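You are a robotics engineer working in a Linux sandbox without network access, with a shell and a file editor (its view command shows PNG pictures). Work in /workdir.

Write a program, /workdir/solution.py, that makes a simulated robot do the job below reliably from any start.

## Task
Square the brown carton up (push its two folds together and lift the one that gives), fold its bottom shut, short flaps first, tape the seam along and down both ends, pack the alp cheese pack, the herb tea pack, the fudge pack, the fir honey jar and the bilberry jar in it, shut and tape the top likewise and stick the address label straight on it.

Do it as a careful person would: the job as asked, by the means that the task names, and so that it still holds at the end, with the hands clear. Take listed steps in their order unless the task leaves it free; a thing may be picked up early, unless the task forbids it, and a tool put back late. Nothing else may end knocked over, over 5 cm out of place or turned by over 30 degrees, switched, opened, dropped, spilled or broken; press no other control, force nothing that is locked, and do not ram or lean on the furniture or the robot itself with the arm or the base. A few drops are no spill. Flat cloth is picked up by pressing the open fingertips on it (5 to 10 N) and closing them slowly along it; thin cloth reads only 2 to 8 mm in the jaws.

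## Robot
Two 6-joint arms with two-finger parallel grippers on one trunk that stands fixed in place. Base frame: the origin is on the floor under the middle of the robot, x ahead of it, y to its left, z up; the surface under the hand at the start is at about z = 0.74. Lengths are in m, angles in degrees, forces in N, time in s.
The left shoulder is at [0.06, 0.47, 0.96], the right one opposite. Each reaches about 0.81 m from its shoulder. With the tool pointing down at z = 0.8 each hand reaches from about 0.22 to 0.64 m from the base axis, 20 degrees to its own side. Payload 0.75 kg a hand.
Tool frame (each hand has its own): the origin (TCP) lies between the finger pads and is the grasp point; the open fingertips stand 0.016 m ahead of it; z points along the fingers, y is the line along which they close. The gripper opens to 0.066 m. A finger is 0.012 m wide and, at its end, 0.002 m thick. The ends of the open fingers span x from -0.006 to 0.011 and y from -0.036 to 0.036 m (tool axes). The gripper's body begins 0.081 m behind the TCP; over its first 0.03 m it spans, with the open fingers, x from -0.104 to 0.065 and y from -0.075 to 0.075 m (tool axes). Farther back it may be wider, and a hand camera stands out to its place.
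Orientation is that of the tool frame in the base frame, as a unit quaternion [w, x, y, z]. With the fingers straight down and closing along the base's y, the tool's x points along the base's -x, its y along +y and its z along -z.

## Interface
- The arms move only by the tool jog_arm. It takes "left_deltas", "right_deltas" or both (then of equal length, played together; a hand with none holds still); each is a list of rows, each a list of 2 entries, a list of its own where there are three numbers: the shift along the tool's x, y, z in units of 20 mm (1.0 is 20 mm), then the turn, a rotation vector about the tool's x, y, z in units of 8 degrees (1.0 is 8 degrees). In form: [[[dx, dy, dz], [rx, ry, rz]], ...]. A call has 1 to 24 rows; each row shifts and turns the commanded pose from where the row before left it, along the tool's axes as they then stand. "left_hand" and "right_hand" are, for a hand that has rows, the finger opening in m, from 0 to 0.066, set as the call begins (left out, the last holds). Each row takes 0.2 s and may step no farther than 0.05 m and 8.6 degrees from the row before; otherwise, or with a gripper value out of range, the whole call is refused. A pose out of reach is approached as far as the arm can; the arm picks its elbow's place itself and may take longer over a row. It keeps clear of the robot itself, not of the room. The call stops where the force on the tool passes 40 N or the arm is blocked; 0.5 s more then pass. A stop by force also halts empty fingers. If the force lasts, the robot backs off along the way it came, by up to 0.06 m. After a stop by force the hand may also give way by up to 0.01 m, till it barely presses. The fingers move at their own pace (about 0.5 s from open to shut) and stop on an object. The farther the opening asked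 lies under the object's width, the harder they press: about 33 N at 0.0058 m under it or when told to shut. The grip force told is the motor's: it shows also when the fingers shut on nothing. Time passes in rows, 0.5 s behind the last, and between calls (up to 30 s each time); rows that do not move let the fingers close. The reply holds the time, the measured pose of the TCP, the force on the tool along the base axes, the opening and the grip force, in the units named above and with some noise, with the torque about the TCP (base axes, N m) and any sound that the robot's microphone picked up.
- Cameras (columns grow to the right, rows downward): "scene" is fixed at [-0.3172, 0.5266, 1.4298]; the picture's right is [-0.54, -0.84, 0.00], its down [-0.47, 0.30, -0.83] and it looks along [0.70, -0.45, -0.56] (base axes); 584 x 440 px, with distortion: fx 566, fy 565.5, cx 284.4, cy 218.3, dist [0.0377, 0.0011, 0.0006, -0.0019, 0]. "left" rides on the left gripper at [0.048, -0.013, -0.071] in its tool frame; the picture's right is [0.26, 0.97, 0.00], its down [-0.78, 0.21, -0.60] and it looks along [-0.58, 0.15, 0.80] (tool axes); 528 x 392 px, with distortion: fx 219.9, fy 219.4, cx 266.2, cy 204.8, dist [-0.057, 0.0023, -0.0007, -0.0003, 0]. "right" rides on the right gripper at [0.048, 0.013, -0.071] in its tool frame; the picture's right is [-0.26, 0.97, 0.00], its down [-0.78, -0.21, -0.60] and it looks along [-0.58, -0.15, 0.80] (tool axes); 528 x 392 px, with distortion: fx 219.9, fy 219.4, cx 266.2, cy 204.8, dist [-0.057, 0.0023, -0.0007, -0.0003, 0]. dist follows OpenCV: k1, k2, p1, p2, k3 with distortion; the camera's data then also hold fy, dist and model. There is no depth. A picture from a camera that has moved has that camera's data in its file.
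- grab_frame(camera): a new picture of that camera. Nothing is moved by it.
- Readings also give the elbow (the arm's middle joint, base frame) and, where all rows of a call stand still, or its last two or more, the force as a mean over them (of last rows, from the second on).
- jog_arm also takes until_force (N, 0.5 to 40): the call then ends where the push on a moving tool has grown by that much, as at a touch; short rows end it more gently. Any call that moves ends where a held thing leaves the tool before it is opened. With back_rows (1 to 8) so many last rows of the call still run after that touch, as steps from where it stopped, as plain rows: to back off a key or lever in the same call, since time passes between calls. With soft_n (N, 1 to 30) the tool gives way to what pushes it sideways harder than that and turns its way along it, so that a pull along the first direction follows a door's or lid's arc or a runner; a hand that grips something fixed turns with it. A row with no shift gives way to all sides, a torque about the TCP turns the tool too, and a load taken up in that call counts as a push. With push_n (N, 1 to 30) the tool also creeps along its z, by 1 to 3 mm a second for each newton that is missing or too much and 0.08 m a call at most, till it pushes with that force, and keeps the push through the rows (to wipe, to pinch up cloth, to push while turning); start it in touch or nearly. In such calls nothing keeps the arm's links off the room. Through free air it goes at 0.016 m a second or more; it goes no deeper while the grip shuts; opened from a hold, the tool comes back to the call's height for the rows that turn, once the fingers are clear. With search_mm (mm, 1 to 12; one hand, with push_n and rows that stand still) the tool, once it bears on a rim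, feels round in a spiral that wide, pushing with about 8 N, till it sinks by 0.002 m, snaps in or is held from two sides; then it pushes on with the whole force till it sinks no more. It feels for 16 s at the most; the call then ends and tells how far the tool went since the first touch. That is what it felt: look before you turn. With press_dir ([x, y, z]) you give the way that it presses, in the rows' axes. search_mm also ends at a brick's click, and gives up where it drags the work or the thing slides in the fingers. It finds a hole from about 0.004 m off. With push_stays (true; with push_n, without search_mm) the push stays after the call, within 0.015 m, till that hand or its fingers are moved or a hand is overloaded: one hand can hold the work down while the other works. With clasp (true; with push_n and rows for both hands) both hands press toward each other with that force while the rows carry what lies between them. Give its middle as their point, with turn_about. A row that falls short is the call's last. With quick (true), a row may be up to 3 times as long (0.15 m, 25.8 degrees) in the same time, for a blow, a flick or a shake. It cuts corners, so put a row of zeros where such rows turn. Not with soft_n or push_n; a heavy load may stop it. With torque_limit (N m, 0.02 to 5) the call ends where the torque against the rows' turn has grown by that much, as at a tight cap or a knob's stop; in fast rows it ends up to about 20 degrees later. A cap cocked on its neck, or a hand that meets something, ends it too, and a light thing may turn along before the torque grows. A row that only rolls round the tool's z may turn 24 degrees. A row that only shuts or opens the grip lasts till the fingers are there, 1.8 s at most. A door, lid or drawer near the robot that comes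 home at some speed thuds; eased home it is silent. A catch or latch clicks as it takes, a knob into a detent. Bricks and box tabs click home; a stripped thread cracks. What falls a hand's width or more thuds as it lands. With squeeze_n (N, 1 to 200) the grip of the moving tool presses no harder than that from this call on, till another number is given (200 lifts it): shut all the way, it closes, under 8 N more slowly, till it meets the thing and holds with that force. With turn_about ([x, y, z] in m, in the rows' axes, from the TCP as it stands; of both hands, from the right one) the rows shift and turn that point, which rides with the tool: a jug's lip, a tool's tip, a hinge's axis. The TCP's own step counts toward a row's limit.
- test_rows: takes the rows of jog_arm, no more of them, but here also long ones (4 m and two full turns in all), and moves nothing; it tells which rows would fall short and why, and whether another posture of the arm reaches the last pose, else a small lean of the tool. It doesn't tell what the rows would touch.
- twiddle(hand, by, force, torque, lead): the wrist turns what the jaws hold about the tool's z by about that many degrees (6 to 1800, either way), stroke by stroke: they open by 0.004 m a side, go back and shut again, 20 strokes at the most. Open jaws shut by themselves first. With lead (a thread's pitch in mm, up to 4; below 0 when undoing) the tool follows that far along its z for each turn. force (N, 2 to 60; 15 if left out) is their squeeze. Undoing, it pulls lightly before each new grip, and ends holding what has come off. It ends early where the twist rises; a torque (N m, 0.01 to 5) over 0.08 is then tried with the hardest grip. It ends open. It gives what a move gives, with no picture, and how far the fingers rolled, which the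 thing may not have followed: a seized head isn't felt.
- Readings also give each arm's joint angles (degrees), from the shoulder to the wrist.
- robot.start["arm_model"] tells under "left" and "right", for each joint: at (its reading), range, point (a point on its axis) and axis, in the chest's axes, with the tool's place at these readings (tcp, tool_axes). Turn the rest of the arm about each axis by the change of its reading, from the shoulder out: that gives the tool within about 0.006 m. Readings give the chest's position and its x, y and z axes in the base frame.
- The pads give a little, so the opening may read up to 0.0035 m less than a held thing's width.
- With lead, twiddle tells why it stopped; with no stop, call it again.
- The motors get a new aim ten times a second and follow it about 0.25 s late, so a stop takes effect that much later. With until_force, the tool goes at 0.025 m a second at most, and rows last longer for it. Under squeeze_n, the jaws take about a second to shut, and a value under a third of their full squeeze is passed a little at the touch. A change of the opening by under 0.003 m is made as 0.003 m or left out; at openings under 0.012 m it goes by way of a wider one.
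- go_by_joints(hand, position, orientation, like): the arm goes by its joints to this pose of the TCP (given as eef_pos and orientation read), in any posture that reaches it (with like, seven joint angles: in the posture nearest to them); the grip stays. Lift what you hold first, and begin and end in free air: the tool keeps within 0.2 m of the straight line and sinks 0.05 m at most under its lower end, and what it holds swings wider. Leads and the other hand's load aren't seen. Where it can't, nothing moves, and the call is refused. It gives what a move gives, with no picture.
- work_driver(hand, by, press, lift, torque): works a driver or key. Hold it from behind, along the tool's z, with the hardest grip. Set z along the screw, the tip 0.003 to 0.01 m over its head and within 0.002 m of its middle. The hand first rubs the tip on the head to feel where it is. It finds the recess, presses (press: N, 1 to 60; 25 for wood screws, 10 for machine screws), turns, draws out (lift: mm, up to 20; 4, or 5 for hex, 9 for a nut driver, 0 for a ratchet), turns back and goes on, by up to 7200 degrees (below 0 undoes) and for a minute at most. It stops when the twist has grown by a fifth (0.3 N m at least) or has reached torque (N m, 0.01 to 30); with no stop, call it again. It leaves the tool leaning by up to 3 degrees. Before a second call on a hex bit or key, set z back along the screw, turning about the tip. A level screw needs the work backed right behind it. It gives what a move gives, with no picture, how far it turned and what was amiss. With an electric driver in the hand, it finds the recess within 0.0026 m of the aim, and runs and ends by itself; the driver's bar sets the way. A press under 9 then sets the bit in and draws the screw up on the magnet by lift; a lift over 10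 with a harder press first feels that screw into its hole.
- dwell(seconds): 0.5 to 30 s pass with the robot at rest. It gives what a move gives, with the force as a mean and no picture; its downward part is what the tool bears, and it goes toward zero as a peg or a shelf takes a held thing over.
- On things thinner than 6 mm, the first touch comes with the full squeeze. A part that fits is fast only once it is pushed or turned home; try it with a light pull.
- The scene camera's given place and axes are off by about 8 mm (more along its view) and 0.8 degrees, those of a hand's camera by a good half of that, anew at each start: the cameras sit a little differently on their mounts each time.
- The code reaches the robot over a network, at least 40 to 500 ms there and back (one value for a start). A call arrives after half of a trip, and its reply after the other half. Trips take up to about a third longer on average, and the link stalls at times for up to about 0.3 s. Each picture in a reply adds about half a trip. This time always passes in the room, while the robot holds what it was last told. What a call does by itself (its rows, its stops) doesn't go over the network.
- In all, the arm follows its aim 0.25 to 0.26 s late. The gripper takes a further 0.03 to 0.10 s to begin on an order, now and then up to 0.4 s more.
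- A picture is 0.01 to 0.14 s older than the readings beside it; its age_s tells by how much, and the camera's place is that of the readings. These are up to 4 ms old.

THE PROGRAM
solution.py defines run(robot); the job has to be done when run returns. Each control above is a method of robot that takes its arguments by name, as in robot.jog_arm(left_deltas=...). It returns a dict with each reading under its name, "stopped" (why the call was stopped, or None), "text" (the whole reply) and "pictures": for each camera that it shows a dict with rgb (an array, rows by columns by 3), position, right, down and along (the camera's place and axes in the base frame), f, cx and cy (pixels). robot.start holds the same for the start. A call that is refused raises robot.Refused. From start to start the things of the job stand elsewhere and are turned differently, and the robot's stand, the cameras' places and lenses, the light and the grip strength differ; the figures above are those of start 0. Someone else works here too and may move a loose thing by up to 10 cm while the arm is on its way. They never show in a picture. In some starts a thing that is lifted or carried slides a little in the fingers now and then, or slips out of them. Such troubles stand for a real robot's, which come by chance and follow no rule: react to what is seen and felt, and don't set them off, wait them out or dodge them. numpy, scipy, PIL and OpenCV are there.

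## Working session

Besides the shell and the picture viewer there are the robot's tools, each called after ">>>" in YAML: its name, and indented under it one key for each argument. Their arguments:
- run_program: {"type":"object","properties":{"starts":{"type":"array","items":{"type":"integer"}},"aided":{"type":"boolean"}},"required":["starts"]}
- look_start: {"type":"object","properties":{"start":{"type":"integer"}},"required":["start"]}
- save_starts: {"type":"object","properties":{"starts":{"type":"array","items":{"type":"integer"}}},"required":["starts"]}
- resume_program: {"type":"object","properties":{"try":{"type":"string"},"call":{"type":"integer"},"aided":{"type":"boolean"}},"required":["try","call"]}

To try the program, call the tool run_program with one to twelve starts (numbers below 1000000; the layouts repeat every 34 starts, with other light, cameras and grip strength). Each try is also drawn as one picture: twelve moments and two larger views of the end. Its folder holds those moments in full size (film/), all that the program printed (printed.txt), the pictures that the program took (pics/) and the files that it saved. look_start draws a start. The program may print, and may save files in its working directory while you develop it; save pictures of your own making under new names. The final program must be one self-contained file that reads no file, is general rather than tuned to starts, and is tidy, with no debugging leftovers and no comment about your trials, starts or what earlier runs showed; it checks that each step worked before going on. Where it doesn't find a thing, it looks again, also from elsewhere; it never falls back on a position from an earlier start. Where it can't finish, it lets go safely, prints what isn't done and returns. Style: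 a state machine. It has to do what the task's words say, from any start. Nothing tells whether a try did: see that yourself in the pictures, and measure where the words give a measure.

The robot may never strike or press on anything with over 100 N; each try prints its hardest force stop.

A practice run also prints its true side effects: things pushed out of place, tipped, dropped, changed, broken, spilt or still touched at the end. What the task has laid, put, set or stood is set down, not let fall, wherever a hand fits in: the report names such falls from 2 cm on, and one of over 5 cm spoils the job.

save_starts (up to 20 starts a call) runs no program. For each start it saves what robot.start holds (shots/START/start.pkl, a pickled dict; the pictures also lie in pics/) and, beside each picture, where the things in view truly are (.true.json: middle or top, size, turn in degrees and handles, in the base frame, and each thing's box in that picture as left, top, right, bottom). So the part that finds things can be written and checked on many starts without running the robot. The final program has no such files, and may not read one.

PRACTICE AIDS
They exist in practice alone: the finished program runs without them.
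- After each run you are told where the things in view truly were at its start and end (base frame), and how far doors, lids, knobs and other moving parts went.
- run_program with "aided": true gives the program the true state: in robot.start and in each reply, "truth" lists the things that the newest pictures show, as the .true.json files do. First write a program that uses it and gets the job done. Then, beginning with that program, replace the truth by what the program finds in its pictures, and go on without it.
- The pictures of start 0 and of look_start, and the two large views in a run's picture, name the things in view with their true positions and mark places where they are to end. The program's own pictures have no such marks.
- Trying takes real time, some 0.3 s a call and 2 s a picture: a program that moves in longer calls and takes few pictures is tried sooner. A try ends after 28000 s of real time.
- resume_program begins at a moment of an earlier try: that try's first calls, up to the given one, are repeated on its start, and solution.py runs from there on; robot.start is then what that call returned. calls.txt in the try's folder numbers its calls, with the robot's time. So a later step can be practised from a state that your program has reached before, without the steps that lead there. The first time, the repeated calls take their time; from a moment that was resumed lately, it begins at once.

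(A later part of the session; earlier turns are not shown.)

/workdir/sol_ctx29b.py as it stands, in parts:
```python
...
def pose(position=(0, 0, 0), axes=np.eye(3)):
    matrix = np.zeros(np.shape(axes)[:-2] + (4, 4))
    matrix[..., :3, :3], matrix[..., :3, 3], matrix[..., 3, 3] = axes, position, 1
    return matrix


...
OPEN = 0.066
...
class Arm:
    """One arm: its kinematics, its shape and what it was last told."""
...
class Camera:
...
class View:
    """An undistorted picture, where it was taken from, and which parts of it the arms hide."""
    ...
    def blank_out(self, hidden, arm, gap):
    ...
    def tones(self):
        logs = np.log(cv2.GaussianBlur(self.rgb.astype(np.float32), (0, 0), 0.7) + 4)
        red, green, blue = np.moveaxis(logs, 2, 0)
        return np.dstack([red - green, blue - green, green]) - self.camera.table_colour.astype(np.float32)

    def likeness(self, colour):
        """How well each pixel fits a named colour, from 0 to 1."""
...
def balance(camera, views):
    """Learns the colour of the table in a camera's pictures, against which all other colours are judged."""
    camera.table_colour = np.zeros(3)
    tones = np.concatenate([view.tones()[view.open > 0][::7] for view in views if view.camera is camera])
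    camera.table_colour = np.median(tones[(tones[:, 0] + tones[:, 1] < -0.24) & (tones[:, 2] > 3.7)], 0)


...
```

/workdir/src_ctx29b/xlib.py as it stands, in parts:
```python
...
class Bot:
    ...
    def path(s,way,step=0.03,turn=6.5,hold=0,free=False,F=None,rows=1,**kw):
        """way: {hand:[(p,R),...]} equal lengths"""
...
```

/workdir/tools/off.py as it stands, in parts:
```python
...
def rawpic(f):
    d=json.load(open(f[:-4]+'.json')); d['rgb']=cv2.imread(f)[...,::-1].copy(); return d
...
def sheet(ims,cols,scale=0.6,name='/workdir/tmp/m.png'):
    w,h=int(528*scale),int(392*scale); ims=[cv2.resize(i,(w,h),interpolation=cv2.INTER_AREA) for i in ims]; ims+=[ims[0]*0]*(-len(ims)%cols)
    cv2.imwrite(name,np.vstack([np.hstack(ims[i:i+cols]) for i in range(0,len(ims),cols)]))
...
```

```bash
cd /workdir; cat src/p2_eye.py; cat tools/off.py
```

```text
# ---------------------------------------------------------------- seeing

# Colours as ranges of log(R/G), log(B/G) and log(G), each measured from the colour of the table.
COLOURS = {
    "table": ((-0.1, -0.1, -1.5), (0.11, 0.1, 0.8)),
    "card": ((0.3, -2.5, -1.6), (1.25, 0.05, 1.2)),
    "yellow": ((0.12, -3, -1.2), (0.6, -0.3, 1.5)),
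    "red": ((0.52, -0.16, -2), (3, 0.5, 1)),
    "green": ((-1, -1, -1.5), (0.1, -0.08, 1)),
    "white": ((0.1, 0, 0.08), (0.42, 0.45, 2)),
}


class Camera:
    def __init__(self, name, arm=None):
        self.name, self.arm = name, arm
        self.correction = np.zeros(6)       # how it sits off its given place: a shift and a rotation vector
        self.table_colour = np.zeros(3)


def nudge(error):
    return pose(error[:3], rotation(error[3:]))


class View:
    """An undistorted picture, where it was taken from, and which parts of it the arms hide."""

    def __init__(self, camera, picture, arms, gaps):
        self.camera = camera
        self.focus = vec(picture["f"], picture.get("fy", picture["f"]))
        self.centre = vec(picture["cx"], picture["cy"])
        matrix = np.eye(3)
        matrix[[0, 1], [0, 1]], matrix[:2, 2] = self.focus, self.centre
        self.rgb = cv2.undistort(np.ascontiguousarray(picture["rgb"]), matrix, vec(*picture.get("dist", [0] * 5)))
        self.mount = pose(picture["position"], Rotation.from_matrix(
            np.column_stack([picture["right"], picture["down"], picture["along"]])).as_matrix())
        if camera.arm:
            self.read = camera.arm.read
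            self.mount = np.linalg.inv(camera.arm.tool(self.read)) @ self.mount
        hidden = cv2.dilate((self.rgb.max(2) == 0).astype(np.uint8), np.ones((3, 3)))
        for arm, gap in zip(arms, gaps):
            self.blank_out(hidden, arm, gap)
        self.open = (hidden == 0).astype(np.float32)
        self.brightness = np.log(self.rgb.sum(2) + 30.0).astype(np.float32)
        self.roughness = cv2.morphologyEx(cv2.GaussianBlur(self.brightness, (0, 0), 0.8), cv2.MORPH_GRADIENT, np.ones((3, 3)))
        self.maps = {}

    def blank_out(self, hidden, arm, gap):
        if arm is self.camera.arm:
            for side in (-1, 1):
                outline = [(a * width, side * (gap / 2 + y), z) for z, width, thick in FINGER_OUTLINE
                           for a in (-1, 1) for y in (-0.003, thick)]
                local = within(self.mount, outline)
                local[:, 2] = np.maximum(local[:, 2], 0.004)
                cv2.fillConvexPoly(hidden, cv2.convexHull(self.pixels(local).astype(np.int32)), 1)
            return
        centres, radii = arm.balls(arm.read + arm.offsets, gap, NO_LOAD)
        for point, radius in zip(within(self.frame(), centres[0]), radii + 0.012):
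            if point[2] > 0.03:
                size = self.focus[0] * radius * np.linalg.norm(point) / point[2] ** 2
                cv2.circle(hidden, self.pixels(point).astype(int).tolist(), int(min(size, 300)), 1, -1)

    def frame(self, offsets=None, correction=None):
        camera = self.camera
        placed = self.mount @ nudge(camera.correction if correction is None else correction)
        if camera.arm:
            return camera.arm.tool(self.read + (camera.arm.offsets if offsets is None else offsets)) @ placed
        return placed

    def pixels(self, local):
        return local[..., :2] / np.maximum(local[..., 2:], 1e-3) * self.focus + self.centre

    def rays(self, pixels):
        return np.column_stack([(pixels - self.centre) / self.focus, np.ones(len(pixels))])

    @staticmethod
    def sample(image, pixels):
        return map_coordinates(image, [pixels[..., 1], pixels[..., 0]], order=1)

    def tones(self):
        logs = np.log(cv2.GaussianBlur(self.rgb.astype(np.float32), (0, 0), 0.7) + 4)
        red, green, blue = np.moveaxis(logs, 2, 0)
        return np.dstack([red - green, blue - green, green]) - self.camera.table_colour.astype(np.float32)

    def likeness(self, colour):
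        """How well each pixel fits a named colour, from 0 to 1."""
        if colour == "anything" and colour not in self.maps:
            self.maps[colour] = cv2.morphologyEx(1 - self.likeness("table"), cv2.MORPH_CLOSE, np.ones((5, 5)))
        if colour not in self.maps:
            low, high = np.array(COLOURS[colour], np.float32)
            tones = self.tones()
            burnt_out = 0.22 * np.clip((self.rgb[..., [0, 2, 1]] - np.float32(243)) / 8, 0, 1)     # may truly be brighter
            inside = np.minimum(tones + burnt_out - low, high - tones) / np.array([0.12, 0.12, 0.3], np.float32)
            self.maps[colour] = np.clip(inside.min(2) + 0.5, 0, 1)
        return self.maps[colour]

    def shows(self, local):
        """Whether points before the camera are in plain view."""
        return (self.sample(self.open, self.pixels(local)) > 0.9) & (local[..., 2] > 0.03)

    def seen(self, colour, points):
        """The likeness at points in the room, and whether each of them is in plain view."""
        local = within(self.frame(), points)
        return self.sample(self.likeness(colour), self.pixels(local)), self.shows(local)


FINGER_OUTLINE = [(0.019, 0.011, 0.005), (-0.04, 0.032, 0.028), (-0.058, 0.034, 0.03)]


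def balance(camera, views):
    """Learns the colour of the table in a camera's pictures, against which all other colours are judged."""
    camera.table_colour = np.zeros(3)
    tones = np.concatenate([view.tones()[view.open > 0][::7] for view in views if view.camera is camera])
    camera.table_colour = np.median(tones[(tones[:, 0] + tones[:, 1] < -0.24) & (tones[:, 2] > 3.7)], 0)


# A shape is an array of parallelograms, each given by a corner and the two sides that leave it.

def placed(frame, shape):
    moved = shape @ frame[:3, :3].T
    moved[:, 0] += frame[:3, 3]
    return moved


def plate(low, high):
    """A level rectangle at the height of high."""
    return np.array([[(low[0], low[1], high[2]), (high[0] - low[0], 0, 0), (0, high[1] - low[1], 0)]], float)


def cuboid(low, high):
    low, sides = vec(*low), np.diag(vec(*high) - low)
    return np.array([(low + far * sides[k], sides[k - 1], sides[k - 2]) for k in range(3) for far in (0, 1)])


def disc(x, y, z, radius):
    rim = np.array([(x, y, z) + radius * 1.013 * heading(a) for a in np.arange(17) * 22.5])
    return np.array([(rim[k], rim[k + 1] - rim[k], rim[k + 9] - rim[k]) for k in range(8)])


def cylinder(radius, low, high):
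    rim = np.array([radius * 1.013 * heading(a) + low * Z for a in np.arange(17) * 22.5])
    return np.concatenate([disc(0, 0, high, radius), [(a, b - a, (high - low) * Z) for a, b in zip(rim, rim[1:])]])


def first_hit(shape, rays):
    """The depth at which each ray from the origin first meets a shape."""
    corner, a, b = shape[:, 0], shape[:, 1], shape[:, 2]
    normal = np.cross(a, b)
    scale = (normal * normal).sum(1, keepdims=True)
    depth = (corner * normal).sum(1) / (rays @ normal.T + 1e-15)
    hit = depth > 0
    for dual in np.cross(b, normal) / scale, np.cross(normal, a) / scale:
        hit &= np.abs(depth * (rays @ dual.T) - (corner * dual).sum(1) - 0.5) <= 0.5
    return np.where(hit, depth, np.inf).min(1)


def rim_marks(shape, spacing):
    """Marks along the sides of all faces: the face, and the weights of its corner and sides for place and way."""
    faces, places, ways = [], [], []
    for face, sides in enumerate(np.linalg.norm(shape[:, 1:], axis=2)):
        for k, far in itertools.product((0, 1), (0, 1)):
            count = int(sides[k] / spacing) + 1
            weights = np.ones((count, 3))
            weights[:, 1 + k], weights[:, 2 - k] = (np.arange(count) + 0.5) / count, far
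            faces += [face] * count
            places.append(weights)
            ways += [np.eye(3)[1 + k]] * count
    return np.array(faces), np.vstack(places), np.array(ways)


def edges_in_sight(view, frame, shape, marks, hiders=(), creases=False):
    """The marks on a shape's outline (and creases): their numbers, their places before the camera, their
    outward normals in the picture, and which of them are on the outline."""
    faces, places, ways = marks
    shape = placed(np.linalg.inv(frame), shape)
    local = np.einsum("nk,nkj->nj", places, shape[faces])
    pixels = view.pixels(local)
    way = view.pixels(local + 0.001 * unit(np.einsum("nk,nkj->nj", ways, shape[faces]))) - pixels
    index = np.flatnonzero((local[:, 2] > 0.04)
                           & (np.linalg.norm(way, axis=1) > 0.0003 * view.focus[0] / np.abs(local[:, 2])))
    depth, pixels, normals = local[index, 2], pixels[index], unit(way[index])[:, ::-1] * (1, -1)
    ahead, behind = (np.isfinite(first_hit(shape, view.rays(pixels + k * normals))) for k in (0.7, -0.7))
    normals[ahead] *= -1
    outline = ahead != behind
    keep = outline & np.isinf(first_hit(shape, view.rays(pixels + 3.5 * normals)))
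    if creases:
        keep |= ahead & behind & (first_hit(shape, view.rays(pixels)) > depth - 0.008)
    if len(hiders):
        nearer = [first_hit(placed(np.linalg.inv(frame), hiders), view.rays(pixels + k * normals)) for k in (-3, 3)]
        keep &= np.minimum(*nearer) > depth
    return index[keep], local[index[keep]], normals[keep], outline[keep]


def outline_score(views, colour, shape, shifts):
    """For each of several shifts of a shape, how well the colour lies inside its outline and not outside."""
    score = 0
    for view in views:
        frame = view.frame()
        _, local, normals, _ = edges_in_sight(view, frame, shape, rim_marks(shape, 0.025))
        points, outward = carry(frame, local) + shifts[:, None], normals @ frame[:3, :2].T
        (inner, inner_clear), (outer, outer_clear) = (view.seen(colour, points + k * outward) for k in (-0.012, 0.012))
        score = score + ((1.3 * inner - outer - 0.3) * inner_clear * outer_clear).sum(1)
    return score


def face_score(view, shape, face):
    """How well a picture bears out a face of a shape: edges along its free sides speak for it, edges within it against."""
    frame, marks = view.frame(), rim_marks(shape, 0.006)
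    marks = [part[(marks[0] == face) & (marks[1][:, 2] > 0.3)] for part in marks]
    _, local, normals, _ = edges_in_sight(view, frame, shape, marks, creases=True)
    lines = view.pixels(local)[:, None] + np.arange(-3, 4)[:, None] * normals[:, None]
    levels = view.sample(view.brightness, lines)[(view.sample(view.open, lines) > 0.9).all(1)]
    sides = np.abs(levels[:, 2:] - levels[:, :-2]).max(1, initial=0)
    shape = placed(np.linalg.inv(frame), shape)
    local = vec(*itertools.product([1], np.linspace(0.05, 0.95, 12), np.linspace(0.25, 0.9, 5))) @ shape[face]
    pixels = view.pixels(local)
    shown = view.shows(local) & (first_hit(shape, view.rays(pixels)) > local[:, 2] - 0.008)
    inside = view.sample(view.roughness, pixels[shown])
    return np.minimum(sides / 0.2, 1).sum() - 0.55 * len(sides) - 0.35 * np.minimum(inside / 0.2, 1).sum()


def find_edges(view, frame, shape, marks, colour, reach, hiders, creases):
    """Pairs the marks in view with edges in a picture.

    Returns their numbers, their normals, how far out each one's edge lies, the trust in that, and which are outline.
    """
    index, local, normals, outline = edges_in_sight(view, frame, shape, marks, hiders, creases)
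    keep = view.sample(view.open, view.pixels(local)) > 0.9
    index, depth, pixels, normals, outline = (a[keep] for a in (index, local[:, 2], view.pixels(local), normals, outline))
    if not len(index):
        return index, normals, np.zeros(0), np.zeros(0), outline
    span = int(np.clip(reach * view.focus[0] / np.median(depth), 3, 45))
    steps = np.arange(-span - 3, span + 4)
    lines = pixels[:, None] + steps[:, None] * normals[:, None]
    like, clear = view.sample(view.likeness(colour), lines), view.sample(view.open, lines) > 0.9
    rgb = np.stack([view.sample(view.rgb[..., k].astype(np.float32), lines) for k in range(3)], -1) + 10
    slope = np.linalg.norm(rgb[:, 2:] - rgb[:, :-2], axis=2) / np.linalg.norm(rgb[:, 1:-1], axis=2)
    inner, outer = (like[:, :-6] + like[:, 1:-5]) / 2, (like[:, 5:-1] + like[:, 6:]) / 2
    strength = np.minimum(slope[:, 2:-2] / 0.15, 1)
    trust = np.maximum(outline[:, None] * (inner - outer) * np.sqrt(strength), creases * 0.6 * strength * inner * outer)
    trust *= clear[:, :-6] & clear[:, 6:] & (slope[:, 2:-2] >= np.maximum(slope[:, 1:-3], slope[:, 3:-1]))
    best = np.argmax(trust * (1 - 0.5 * (steps[3:-3] / span) ** 2) * (1 + slope[:, 2:-2]), 1)
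    rows = np.arange(len(index))
    before, peak, after = (slope[rows, best + k] for k in (1, 2, 3))
    offsets = steps[best + 3] + np.clip(0.5 * (after - before) / (2 * peak - before - after + 1e-6), -0.5, 0.5)
    return index, normals, offsets, np.where(trust[rows, best] > 0.25, trust[rows, best], 0), outline


@dataclass
class Fit:
    values: np.ndarray
    spread: np.ndarray      # the standard deviation of each value
    support: float          # the share of the outline in view that lies on an edge
    marks: int              # how many marks of the outline are in view


SLACK = vec(0.002, 0.002, 0.002, 0.35, 0.35, 0.35)


def fit(views, model, colour, start, spread, reach=0.03, spacing=0.008, hiders=(), creases=False, place=None):
    """Finds the values for which the shape model(values) best matches the edges in some views.

    start and spread are what is known beforehand, and reach is how far off the shape may be at first.
    place(view, values) gives the cameras' poses where those are sought too. Each view may also slip a little.
    """
    values, spread = vec(*start), vec(*spread)
    slips = np.zeros((len(views), 6))
    marks = faces, places, _ = rim_marks(model(values), spacing)
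    for span in np.r_[np.geomspace(reach, 0.003, 3 + int(reach / 0.008)), 0.003]:
        trials = values + np.vstack([np.zeros(len(values)), np.diag(spread * 0.01)])
        shapes = np.array([model(trial) for trial in trials])
        stiffness, pull = np.eye(len(values)), (start - values) / spread
        found, outline_marks, updates = 0, 0, []
        for view, slip in zip(views, slips):
            frames = np.array([place(view, trial) for trial in trials] if place else [view.frame()]) @ nudge(slip)
            index, normals, offsets, trust, outline = find_edges(view, frames[0], shapes[0], marks, colour, span,
                                                                 hiders, creases and span < 0.012)
            points = np.einsum("nk,tnkj->tnj", places[index], shapes[:, faces[index]])
            local = (points - frames[:, None, :3, 3]) @ frames[:, :3, :3]
            local = np.concatenate([local, [within(nudge(step), local[0]) for step in np.diag(SLACK * 0.01)]])
            pixels = view.pixels(local)
            slopes = ((pixels[1:] - pixels[0]) * normals).sum(2) / 0.01
            tolerance = np.maximum(0.4 * span * view.focus[0] / local[0, :, 2], 0.8)
            weights = trust / (1 + (offsets / tolerance) ** 2) ** 2 / (2 * tolerance ** 2)
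            normal, right = (slopes * weights) @ slopes.T, (slopes * weights) @ offsets
            own = np.linalg.inv(normal[-6:, -6:] + np.eye(6))
            coupling, own_pull = normal[:-6, -6:], right[-6:] - slip / SLACK
            stiffness += normal[:-6, :-6] - coupling @ own @ coupling.T
            pull += right[:-6] - coupling @ own @ own_pull
            updates.append((own, coupling, own_pull))
            found += (outline & (trust > 0) & (np.abs(offsets) < 2)).sum()
            outline_marks += outline.sum()
        step = np.linalg.solve(stiffness, pull)
        values = values + step * spread
        slips += [own @ (own_pull - step @ coupling) * SLACK for own, coupling, own_pull in updates]
    return Fit(values, np.sqrt(np.diag(np.linalg.inv(stiffness))) * spread, found / (outline_marks + 10), outline_marks)


CELL = 0.005
GRID = np.stack(np.meshgrid(np.arange(0.05, 0.86, CELL), np.arange(-0.8, 0.8, CELL), 0, indexing="ij"), -1)[:, :, 0]
EVERYWHERE = np.ones(GRID.shape[:2], bool)


def plan_view(views, colour, height, region=EVERYWHERE):
    """The likeness to a colour over cells of a level grid, as all views that see each cell agree on it."""
    points = GRID[region] + height * Z
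    total, count = 0, 0
    for view in views:
        like, clear = view.seen(colour, points)
        weight = clear * unit(points - view.frame()[:3, 3])[:, 2] ** 4
        total, count = total + weight * like, count + weight
    plan = np.zeros(region.shape, np.float32)
    plan[region] = total / (count + 0.02)
    return plan


def spot(views, colour, outline, shape, yaws, border, region=EVERYWHERE, share=1.0):
    """Where a shape's footprint best covers a colour with none of it around: x, y, yaw and a score up to 1.

    share is how many of the views have to show that colour, since glare may wash it out in others.
    """
    corners = shape[:, None, 0] + vec((0, 0), (1, 0), (1, 1), (0, 1)) @ shape[:, 1:]
    size = int((np.linalg.norm(corners[..., :2], axis=-1).max() + border) / CELL) + 1
    cells = cv2.dilate(np.uint8(region), np.ones((2 * size + 1,) * 2)) > 0
    tinted, solid = (plan_view(views, name, TABLE + shape[:, 0, 2].max(), cells) for name in (colour, outline))
    like = np.minimum(cv2.dilate(tinted, np.ones((5, 5))) / share, solid)
    best = np.zeros(4)
    for yaw in yaws:
        inside = np.zeros((2 * size + 1,) * 2, np.uint8)
        for face in (corners @ spin(Z, yaw).T)[..., 1::-1] / CELL + size:
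            cv2.fillConvexPoly(inside, np.round(face).astype(np.int32), 1)
        around = cv2.dilate(inside, np.ones((3, 3)), iterations=int(border / CELL)) - inside
        kernel = (inside / inside.sum() - around / around.sum()).astype(np.float32)
        score = cv2.filter2D(like, -1, kernel, borderType=cv2.BORDER_CONSTANT) * region
        cell = np.unravel_index(score.argmax(), score.shape)
        if score[cell] > best[3]:
            best = vec(*GRID[cell][:2], yaw, score[cell])
    return best


def on_table(x, y, yaw):
    return pose((x, y, TABLE), spin(Z, yaw))

"""offline access to a run's pictures"""
import sys,glob,json,pickle,time,os
exec(''.join(open(f).read() for f in sorted(glob.glob('/workdir/src/p[0-9]_*.py'))))
np.set_printoptions(precision=3,suppress=True,linewidth=220)
def rawpic(f):
    d=json.load(open(f[:-4]+'.json')); d['rgb']=cv2.imread(f)[...,::-1].copy(); return d
class Rig:
    def __init__(s,run):
        s.dir=f'/workdir/runs/{run}'; s.shots=pickle.load(open(s.dir+'/shots.pkl','rb'))
        files=sorted((f for f in glob.glob(s.dir+'/pics/*.png') if not os.path.basename(f).startswith('000_')),key=lambda f:int(os.path.basename(f).split('_')[0]))
        s.files=files[len(files)-len(s.shots):]
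        s.arms=[Arm('left'),Arm('right')]; s.cams=[Camera('left',s.arms[0]),Camera('right',s.arms[1]),Camera('scene')]
        s.truth={t['name']:t for e in s.shots for t in e['truth'] or []}
    def view(s,k):
        e=s.shots[k]
        for a,q,l in zip(s.arms,e['read'],e['load']): a.read=q; a.load=l
        v=View([c for c in s.cams if c.name==e['cam']][0],rawpic(s.files[k]),s.arms,e['gap']); v.truth={t['name']:t for t in e['truth'] or []}; v.n=e['n']; return v
def flat_true(T):
    c=T['brown carton']; a=c['yaw']+90; return np.r_[(vec(*c['centre'])-0.085*heading(a+90))[:2],a]
def draw(v,shapes,colour=None,col=(255,0,255)):
    im=v.rgb[...,::-1].copy()
    if colour: im=(im*(0.35+0.65*v.likeness(colour)[...,None])).astype(np.uint8)
    im[(v.open==0)&(np.indices(v.open.shape).sum(0)%4==0)]=(160,60,0)
    for sh in shapes:
        f,p,w=rim_marks(sh,0.006); loc=placed(np.linalg.inv(v.frame()),sh); P=np.einsum('nk,nkj->nj',p,loc[f]); u=v.pixels(P)
        ok=(P[:,2]>0.02)&(first_hit(loc,v.rays(u))>P[:,2]-0.006)
        for x,y in u[ok]:
            if 0<=x<im.shape[1]-1 and 0<=y<im.shape[0]-1: cv2.circle(im,(int(round(x*8)),int(round(y*8))),7,col,-1,cv2.LINE_AA,3)
    return im
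def sheet(ims,cols,scale=0.6,name='/workdir/tmp/m.png'):
    w,h=int(528*scale),int(392*scale); ims=[cv2.resize(i,(w,h),interpolation=cv2.INTER_AREA) for i in ims]; ims+=[ims[0]*0]*(-len(ims)%cols)
    cv2.imwrite(name,np.vstack([np.hstack(ims[i:i+cols]) for i in range(0,len(ims),cols)]))
def survey(st):
    cal=pickle.load(open('/workdir/tmp/cal.pkl','rb'))[st]; r=Rig(f'044_start{st}')
    for a,o in zip(r.arms,cal[0]): a.offsets=o
    for c,(k,t) in zip(r.cams,cal[1]): c.correction,c.table_colour=k,t
    r.V=[r.view(k) for k in range(len(r.shots))]; r.flat=cal[2]; r.fix=on_table(*cal[2])@np.linalg.inv(on_table(*flat_true(r.truth))); return r
def crop(v,shapes,centre,size=0.2,out=380,colour=None):
    loc=within(v.frame(),centre); u=v.pixels(loc); k=out/(2*size*v.focus[0]/np.linalg.norm(loc)); M=np.array([[k,0,out/2-k*u[0]],[0,k,out/2-k*u[1]]])
    im=v.rgb[...,::-1]
    if colour: im=(im*(0.35+0.65*v.likeness(colour)[...,None])).astype(np.uint8)
    im=cv2.warpAffine(np.ascontiguousarray(im),M,(out,out),flags=cv2.INTER_CUBIC)
    for sh in shapes:
        f,p,w=rim_marks(sh,size/35); L=placed(np.linalg.inv(v.frame()),sh); P=np.einsum('nk,nkj->nj',p,L[f]); q=v.pixels(P)
        ok=(P[:,2]>0.02)&(first_hit(L,v.rays(q))>P[:,2]-0.004)
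        for x,y in np.clip(q[ok]*k+M[:,2],-99,9999): cv2.circle(im,(int(x*8),int(y*8)),7,(255,255,0),-1,cv2.LINE_AA,3)
    return im
def tiles(ims,cols,name='/workdir/tmp/m.png'):
    ims=list(ims)+[ims[0]*0]*(-len(ims)%cols); cv2.imwrite(name,np.vstack([np.hstack(ims[i:i+cols]) for i in range(0,len(ims),cols)]))
def nearest(V,p,n):
    def cost(v):
        loc=within(v.frame(),p); return np.linalg.norm(loc)/v.focus[0]*220+9*(v.sample(v.open,v.pixels(loc)[None])[0]<.9 or loc[2]<0)+0.2*np.linalg.norm(loc[:2])/np.linalg.norm(loc)
    return sorted(V,key=cost)[:n]
import types
def fake(st,cls):
    sys.path.insert(0,'/workdir/tools'); import layouts as LY
    L=pickle.load(open('/workdir/tmp/lay.pkl','rb'))[st]; T={**L['T'],**LY.layout(st)}; c=cls(types.SimpleNamespace(start=pickle.load(open(f'/workdir/shots/{st}/start.pkl','rb'))))
    o,_,_,a=LY.carton(T); c.flat=np.r_[o,a]; c.loose=[]; c.missing=[]
    for g in c.goods+[c.gun,c.label]:
        t=T.get(g.name if g is not c.gun else 'red tape gun')
        if not t: c.missing.append(g.name); continue
        F=on_table(*t['centre'][:2],t['yaw']+90*(g is c.label))
        if g is c.gun: F=F@pose((0.141,-0.051,0))
        g.place=np.r_[F[:2,3],wrap(azimuth(F[:3,0]))]; c.loose.append(g)
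    foot=T['leaflet']['centre'][0]-0.115 if 'leaflet' in T else 0.66
    c.edge=foot-0.42; c.fixed=[Block.spanning((0,-0.36,-0.1),(0.2,0.36,0.31),pose((foot-0.01,0,TABLE),spin(Y,22)))]
    if L['leaflet'] is not None: c.edge=L['edge']; c.fixed[0].frame=L['leaflet']
    M=pickle.load(open('/workdir/tmp/lay2.pkl','rb'))[st]
    if L['leaflet'] is None:
        if 'leaflet' not in T:
            foot=max(M['leaflet'][0,3]-0.12,max(g.place[0] for g in c.goods)+0.07,c.flat[0]+0.24); c.fixed=[Block.spanning((0,-0.36,-0.1),(0.2,0.36,0.31),pose((foot-0.01,0,TABLE),spin(Y,22)))]
        c.edge=M['edge']
    if c.gun.place is None and M['gun'] is not None: c.gun.place=M['gun']; c.loose.append(c.gun)
    if c.gun.place is None: c.gun.place=c.flat+(0.18,-0.34,0); c.gun.place[2]=0; c.loose.append(c.gun)
    c.gun_home=None
    for a in c.arms: a.aim=RESTING.copy()
    return c
class _Load(pickle.Unpickler):
    def persistent_load(s,name): return None if name=='tap' else globals()[name]
def snap(run,n): return _Load(open(f'/workdir/runs/{run}/snap_{n}.pkl','rb')).load()
def say(*a): print(' '.join(' '.join(map(str,a)).split()).replace('[ ','[').replace('. ',' ').replace('.]',']'))
def rig(run):
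    r=Rig(run); ex=pickle.load(open(r.dir+'/extra.pkl','rb'))
    for a,o in zip(r.arms,ex['offsets']): a.offsets=o
    for c,(k,t) in zip(r.cams,ex['cams']): c.correction,c.table_colour=k,t
    r.fits=ex['fits']; r.upto=lambda n,k=3:[r.view(i) for i in [i for i,e in enumerate(r.shots) if e['n']<=n][-k:]]; return r
```

```bash
cd /workdir; tail -25 runs/122_start291/calls.txt | cut -c1-150; ls runs/122_start291/pics | grep png | tail -22 | tr '\n' ' '; cat tools/dry.py; sed -n '/^class Carton/,/^def flat_of/p' src/p3_things.py
```

```text
81 134.4 s jog_arm
82 135.5 s jog_arm
83 136.5 s jog_arm
84 137.8 s jog_arm
85 137.9 s grab_frame
86 138.1 s grab_frame
87 140.6 s jog_arm
88 141.8 s jog_arm
89 142.9 s jog_arm
90 143.9 s jog_arm
91 145.1 s jog_arm
92 145.2 s grab_frame
93 145.4 s grab_frame
94 147.8 s jog_arm
95 148.9 s jog_arm
96 149.9 s jog_arm
97 150.9 s jog_arm
98 152.1 s jog_arm
99 152.2 s grab_frame
100 152.4 s grab_frame
101 155.0 s jog_arm
102 156.0 s jog_arm
103 157.0 s jog_arm
104 158.0 s jog_arm
105 161.6 s jog_arm
065_left.png 066_scene.png 068_left.png 069_scene.png 071_left.png 072_scene.png 074_left.png 075_scene.png 077_left.png 078_scene.png 080_right.png 081_scene.png 083_right.png 084_scene.png 086_right.png 087_scene.png 094_right.png 095_scene.png 101_right.png 102_scene.png 108_right.png 109_scene.png """dry.py starts... : the whole job with perfect tracking and no perception, to find planning failures"""
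import sys; sys.path.insert(0,'/workdir/tools')
exec(open('/workdir/tools/off.py').read())
import traceback
QUIET=os.environ.get('V') is None
_say=say
def say(*a):
    if not QUIET: _say(*a)
true_box=wall=lambda *a:''; true_gun=true_thing=true_label=lambda *a:''
class Refused(Exception): pass
def dry(st,jitter=0):
    c=fake(st,Job); b=c.body; c.robot=types.SimpleNamespace(Refused=Refused); rng=np.random.default_rng(st+100*jitter); notes=[]; c.gun_home=None
    if os.environ.get('N'):
        g=np.random.default_rng(st+1000*int(os.environ['N'])); common=vec(*g.normal(0,0.006,2),0)
        c.flat=c.flat+common+g.normal(0,1,3)*(0.001,0.001,0.4); c.edge+=common[0]+g.normal(0,0.005); c.fixed[0].frame=shifted(c.fixed[0].frame,X*(common[0]+g.normal(0,0.008)))
        for t in c.loose: t.place=t.place+common+g.normal(0,1,3)*(0.002,0.002,0.6*(not t.is_jar))
    c.table=GRID[...,0]>c.edge
    c.minm=99
    def send(states,options):
        for arm,rows in states.items():
            m=arm.joints(arm.tool(rows[:,:6]))[1].min(); c.minm=min(c.minm,m)
            arm.sent,arm.aim,arm.drift,arm.push=np.split(rows[-1],[6,12,18]); arm.read=arm.aim.copy()
        b.reply['time']+=0.2*len(rows)+0.6; b.sounds.append('rip')
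    b.send=send; b.reply=dict(time=0); b.force=lambda arm:-1.5*arm.push*(arm is b.right); b.feel=lambda d,*a:{arm:-0.004*Z for arm in d}
    for a in c.arms: a.read=a.aim=SURVEY[-1].copy(); a.sent=a.aim.copy()
    def opening(arm):
        if arm.gap>0: return arm.gap
        if c.taken and arm is c.left: return 2*c.taken.high[1]
        return 0.02 if arm is c.right else 0.003
    b.opening=opening; c.snap=lambda *n:[None]*len(n); c.confirm=lambda *a:None
    def find_lying():
        centre=c.carton.frame[:3,3] if c.carton else on_table(*c.flat)[:3,3]; c.look_round(centre,0.36)
        if c.carton: c.carton=Carton(c.carton.frame,91); c.flat=flat_of(c.carton)
    c.find_lying=find_lying
    def find_carton(*a,**k):
        if jitter and c.moved: c.carton.frame=pose(c.carton.frame[:3,3]+(*rng.normal(0,0.004,2),0),spin(Z,rng.normal(0,1.5))@c.carton.frame[:3,:3])
        c.moved=False
    c.find_carton=find_carton; c.moved=False
    def flap_angle(s,views,flap,angles):
        if flap%2==0 and c.state=='fold_short_flaps' and not c.upright and s.upper[flap]>60 and jitter%2: return 76
        return s.upper[flap]
    Carton.flap_angle=flap_angle; Thing.find=lambda s,*a:True
    globals()['fit']=lambda views,model,colour,start,*a,**k:Fit(vec(*start),0,0.9,99)
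    globals()['stripe_contrast']=lambda v,f,p,n:np.ones(len(p))
    def round_edge(stages,force,passed):
        for s in stages:
            c.roll([s],force,rest=0)
            if s[0]>0.146 or s[0]<0 and s[1]>0.01: return True
    c.round_edge=round_edge
    _roll=c.roll
    def roll(stages,*a,**k):
        c.swerve=-0.8*wrist_flex(stages[-1][2]); return _roll(stages,*a,**k)
    c.roll=roll
    _sl=c.slide; c.slide=lambda g:(notes.append('slide'),_sl(g))[1]
    _pa=c.put_aside; c.put_aside=lambda:(notes.append('aside:'+c.taken.name[:4]),_pa())[1]
    c.fallback=False; _sq=c.squaring_place
    def sq(*m): c.fallback=not m; return _sq(*m)
    c.squaring_place=sq
    c.state='gather'; f0=c.flat.copy(); t0=time.process_time()
    while c.state!='done':
        s=c.state; c.minm=99; c.moved=s in('stand_up','turn_over','fold_long_flaps','splay'); say('##',s)
        try: nxt=getattr(c,s)()
        except Trouble as e:
            notes.append(f"FAIL {s}{int(c.upright)}/{c.packed}: {e} {[f.name for f in traceback.extract_tb(e.__traceback__)][2:5]}"); break
        if c.minm<-5: notes.append(f'{s}{int(c.upright)} m{c.minm:.0f}')
        if s=='make_room' and (c.flat!=f0).any(): notes.append(f'drag{((c.flat-f0)*(100,100,1)).round()}'.replace('. ',' '))
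        if s=='make_room':
            r=room(flat_outline(c.flat)+0.02*Z,c.gun.blocks)
            if r<0: notes.append(f'OVERLAP{r*1000:.0f}')
            if c.fallback: notes.append('FALLBACK')
        if s=='peel_label' and c.pinch[:2]!=(-65,35): notes.append(str(c.pinch))
        if s=='place_for_taping': f=c.carton.frame; notes.append(f"({f[0,3]*100:.0f},{f[1,3]*100:.0f},{azimuth(f[:3,0]):.0f} c{c.taping_costs([f])[0]:.1f} s{c.standing_costs([f])[0]:.1f} g{crowding(footprints([f]),gun_room(c.gun))[0]:.1f})")
        if s in('make_room','return_gun','tidy_gun') and (s!='return_gun' or c.upright):
            off=np.linalg.inv(c.gun_home.block.frame)@c.gun.block.frame; t=f"gun{np.linalg.norm(off[:2,3])*100:.1f}/{azimuth(off[:3,0]):.0f}"
            if t!='gun0.0/0' and t!='gun0.0/-0' and (s!='tidy_gun' or t!=lastg): notes.append(s[0]+t)
            lastg=t
        if s==os.environ.get('U'): break
        order=[*STATES,'done']; c.state=nxt or order[order.index(s)+1]
    print(st,f'{time.process_time()-t0:.0f}s',*notes,flush=True); return c
if __name__=='__main__':
    for st in sys.argv[1:]: dry(int(st),int(os.environ.get('J',0)))
class Carton:
    """The opened carton. Its frame lies in the middle of the walls, with x along the seam and z out of one end.

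    The flaps at that end, folded in by the angles in upper, are those at +x, +y, -x and -y.
    """
    frame: np.ndarray
    shear: float = 90.0
    upper: np.ndarray = field(default_factory=lambda: np.zeros(4))
    lower: np.ndarray = field(default_factory=lambda: np.zeros(4))

    @property
    def corners(self):
        return vec((1,), (1,), (-1,), (-1,)) * HALF_LENGTH * X + vec((-1,), (1,), (1,), (-1,)) * HALF_WIDTH * heading(self.shear)

    @property
    def shape(self):
        return placed(self.frame, panels(self.corners, np.roll(self.corners, -1, 0), self.upper, self.lower))

    @property
    def rims(self):
        """Points along the free edges of the upper flaps."""
        return np.concatenate(vec((1, 0, 1), (1, 0.5, 1), (1, 1, 1)) @ self.shape[4:8])

    @property
    def blocks(self):
        half = vec(HALF_LENGTH + HALF_WIDTH * abs(cos(self.shear)), HALF_WIDTH, HINGES[1]) + BOARD / 2
        return [Block(self.frame, half)] + self.panel_blocks[4:]

    @property
    def panel_blocks(self):
        return [Block(pose(corner + (a + b) / 2, axes_from(np.cross(a, b), b)),
                      vec(np.linalg.norm(a), np.linalg.norm(b), BOARD) / 2) for corner, a, b in self.shape]

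    def outward(self, flap):
        return self.frame[:3, :3] @ heading(90 * flap)

    def normal(self, flap, angle):
        """Straight out of the outer face of one of the upper flaps, when that is folded by an angle."""
        return cos(angle) * self.outward(flap) + sin(angle) * self.frame[:3, 2]

    def on_flap(self, flap, angle, radius, along=0.0, off=0.0):
        """A point over a flap's middle plane: radius from its crease, along the crease (x or y) and off the plane."""
        hinge = heading(90 * flap) * (HALF_LENGTH, HALF_WIDTH, 0) + HINGES[flap] * Z + along * (X if flap % 2 else Y)
        return carry(self.frame, hinge) + radius * self.normal(flap, angle + 90) + off * self.normal(flap, angle)

    def sought(self, views):
        """The carton shifted and turned to where its outline best shows in some views."""
        patch = vec(*itertools.product(*[np.arange(-2, 3) * 0.016] * 2, [0]))
        best, most = self, -np.inf
        for x, y, turn in itertools.product((-0.08, 0, 0.08), (-0.08, 0, 0.08), range(-40, 41, 8)):
            frame = pose(self.frame[:3, 3] + (x, y, 0), spin(Z, turn) @ self.frame[:3, :3])
            scores = outline_score(views, "card", replace(self, frame=frame).shape, patch)
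            if scores.max() > most:
                best, most = replace(self, frame=shifted(frame, patch[scores.argmax()])), scores.max()
        return best

    def flap_angle(self, views, flap, angles):
        """Of some angles, the one at which an upper flap shows best. In doubt it stays where it is thought to be."""
        def score(angle):
            shape = replace(self, upper=np.where(np.arange(4) == flap, angle, self.upper)).shape
            return sum(face_score(view, shape, 4 + flap) for view in views) - 0.25 * min(abs(angle - self.upper[flap]), 16)

        return max(angles, key=score)

    def found(self, views, hiders, shift, turn, shear, flaps):
        """The carton as it shows in some views, given how far each of its measures may be off, and the fit."""
        def model(values):
            rise = self.frame[2, 1] * HALF_WIDTH * (sin(self.shear + values[3]) - sin(self.shear))
            frame = pose(self.frame[:3, 3] + (*values[:2], rise), spin(Z, values[2]) @ self.frame[:3, :3])
            return Carton(frame, self.shear + values[3], self.upper + values[4:], self.lower)

        spread = np.maximum(np.r_[shift, shift, turn, shear, np.zeros(4) + flaps], 1e-4)
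        result = fit(views, lambda values: model(values).shape, "card", np.zeros(8), spread,
                     max(2 * shift, 0.02), 0.008, hiders, creases=True)
        return model(result.values), result


# The carton's axes when it lies with its bottom toward the robot.
LYING = np.column_stack([-Y, Z, -X])
FOLD = 0.205                # from the middle of the flat carton to either fold
FLAT = placed(pose(axes=LYING), panels(
    vec((0.035, 0.0022, 0), (0.205, 0.0123, 0), (-0.035, 0.0118, 0), (-0.205, 0.0018, 0)),
    vec((0.205, 0.0082, 0), (-0.035, 0.0123, 0), (-0.205, 0.0058, 0), (0.035, 0.0018, 0)), np.zeros(4), np.zeros(4)))


def lying(place, shear):
    return on_table(*place) @ pose((BOARD / 2 + HALF_WIDTH * sin(shear)) * Z, LYING)


def flat_of(carton):
```

```bash
cd /workdir; cat > tmp/c259.py <<'E'
import sys; sys.path.insert(0,'/workdir/tools')
exec(open('/workdir/tools/off.py').read())
def views(run,name):
    fs=sorted(glob.glob(f'/workdir/runs/{run}/pics/*_{name}.png'),key=lambda f:int(os.path.basename(f).split('_')[0]))
    return [f for f in fs if not os.path.basename(f).startswith('000')]
def mk(cam,f):
    v=View(cam,rawpic(f),[],[])
    if cam.name!='scene':
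        arm=Arm(cam.name); v.camera.arm=arm
        m=v.mount; v.mount=MOUNT[cam.name]; h=np.zeros(v.open.shape,np.uint8); v.blank_out(h,arm,OPEN); v.open*=h==0; v.mount=m; v.camera.arm=None
    return v
MOUNT={n:pose((0.048,s*0.013,-0.071),Rotation.from_matrix(np.column_stack([(-s*0.26,0.97,0),(-0.78,-s*0.21,-0.6),(-0.58,-s*0.15,0.8)])).as_matrix()) for n,s in(('left',-1),('right',1))}
if __name__=='__main__':
    run='122_start259'; cams={}
    for n in('left','right','scene'):
        cam=cams[n]=Camera(n); V=[mk(cam,f) for f in views(run,n)[:11 if n!='scene' else 4]]; balance(cam,V); print(n,cam.table_colour)
    ims=[]
    for k in (457,464,471,478):
        v=mk(cams['right'],f'/workdir/runs/{run}/pics/{k}_right.png'); t=v.tones()
        ims+=[v.rgb[...,::-1],cv2.cvtColor(np.uint8(255*v.likeness('card')),8),cv2.applyColorMap(np.uint8(np.clip(t[...,0]/0.8+0.25,0,1)*255),cv2.COLORMAP_TURBO),cv2.applyColorMap(np.uint8(np.clip(t[...,1]/0.8+0.6,0,1)*255),cv2.COLORMAP_TURBO)]
        if k==457:
            for nm,(x,y) in dict(flap=(290,45),wall=(270,95),side=(170,80),front=(250,175),table=(330,260),table2=(420,60)).items(): print(nm,t[y-3:y+3,x-3:x+3].mean((0,1)))
    sheet(ims,4,0.65)
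E
python3 tmp/c259.py; python3 - <<'E'
import cv2,glob,os,numpy as np
fs=sorted(glob.glob('/workdir/runs/122_start291/pics/*.png'),key=lambda f:int(os.path.basename(f).split('_')[0]))[-12:]
ims=[]
for f in fs:
    if 'scene' in f and f not in fs[-1:]+fs[:2]: continue
    im=cv2.resize(cv2.imread(f),(396,294),interpolation=cv2.INTER_AREA); cv2.putText(im,os.path.basename(f),(4,16),0,0.55,(0,255,255),2); ims.append(im)
ims+=[ims[0]*0]*(-len(ims)%4)
cv2.imwrite('/workdir/tmp/m2.png',np.vstack([np.hstack(ims[i:i+4]) for i in range(0,len(ims),4)]))
E
sed -n 55,82p runs/122_start291/calls.txt | tr '\n' ';'
```

```text
left [-0.2   -0.221  4.726]
right [-0.412 -0.035  4.911]
scene [-0.218 -0.225  4.509]
flap [ 0.232 -0.051  0.296]
wall [ 0.245 -0.076 -0.069]
side [ 0.229 -0.074  0.19 ]
front [ 0.163 -0.128 -0.426]
table [-0.155  0.027 -0.03 ]
table2 [-0.19   0.002 -0.177]
55 101.7 s grab_frame;56 104.7 s jog_arm;57 104.8 s grab_frame;58 104.9 s grab_frame;59 107.5 s jog_arm;60 107.6 s grab_frame;61 107.7 s grab_frame;62 112.4 s jog_arm;63 112.5 s grab_frame;64 112.8 s grab_frame;65 118.6 s jog_arm;66 118.7 s grab_frame;67 118.8 s grab_frame;68 123.0 s jog_arm;69 123.1 s grab_frame;70 123.2 s grab_frame;71 125.7 s jog_arm;72 125.8 s grab_frame;73 125.9 s grab_frame;74 128.2 s jog_arm;75 128.3 s grab_frame;76 128.5 s grab_frame;77 130.6 s jog_arm;78 130.7 s grab_frame;79 130.9 s grab_frame;80 133.4 s jog_arm;81 134.4 s jog_arm;82 135.5 s jog_arm;
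```

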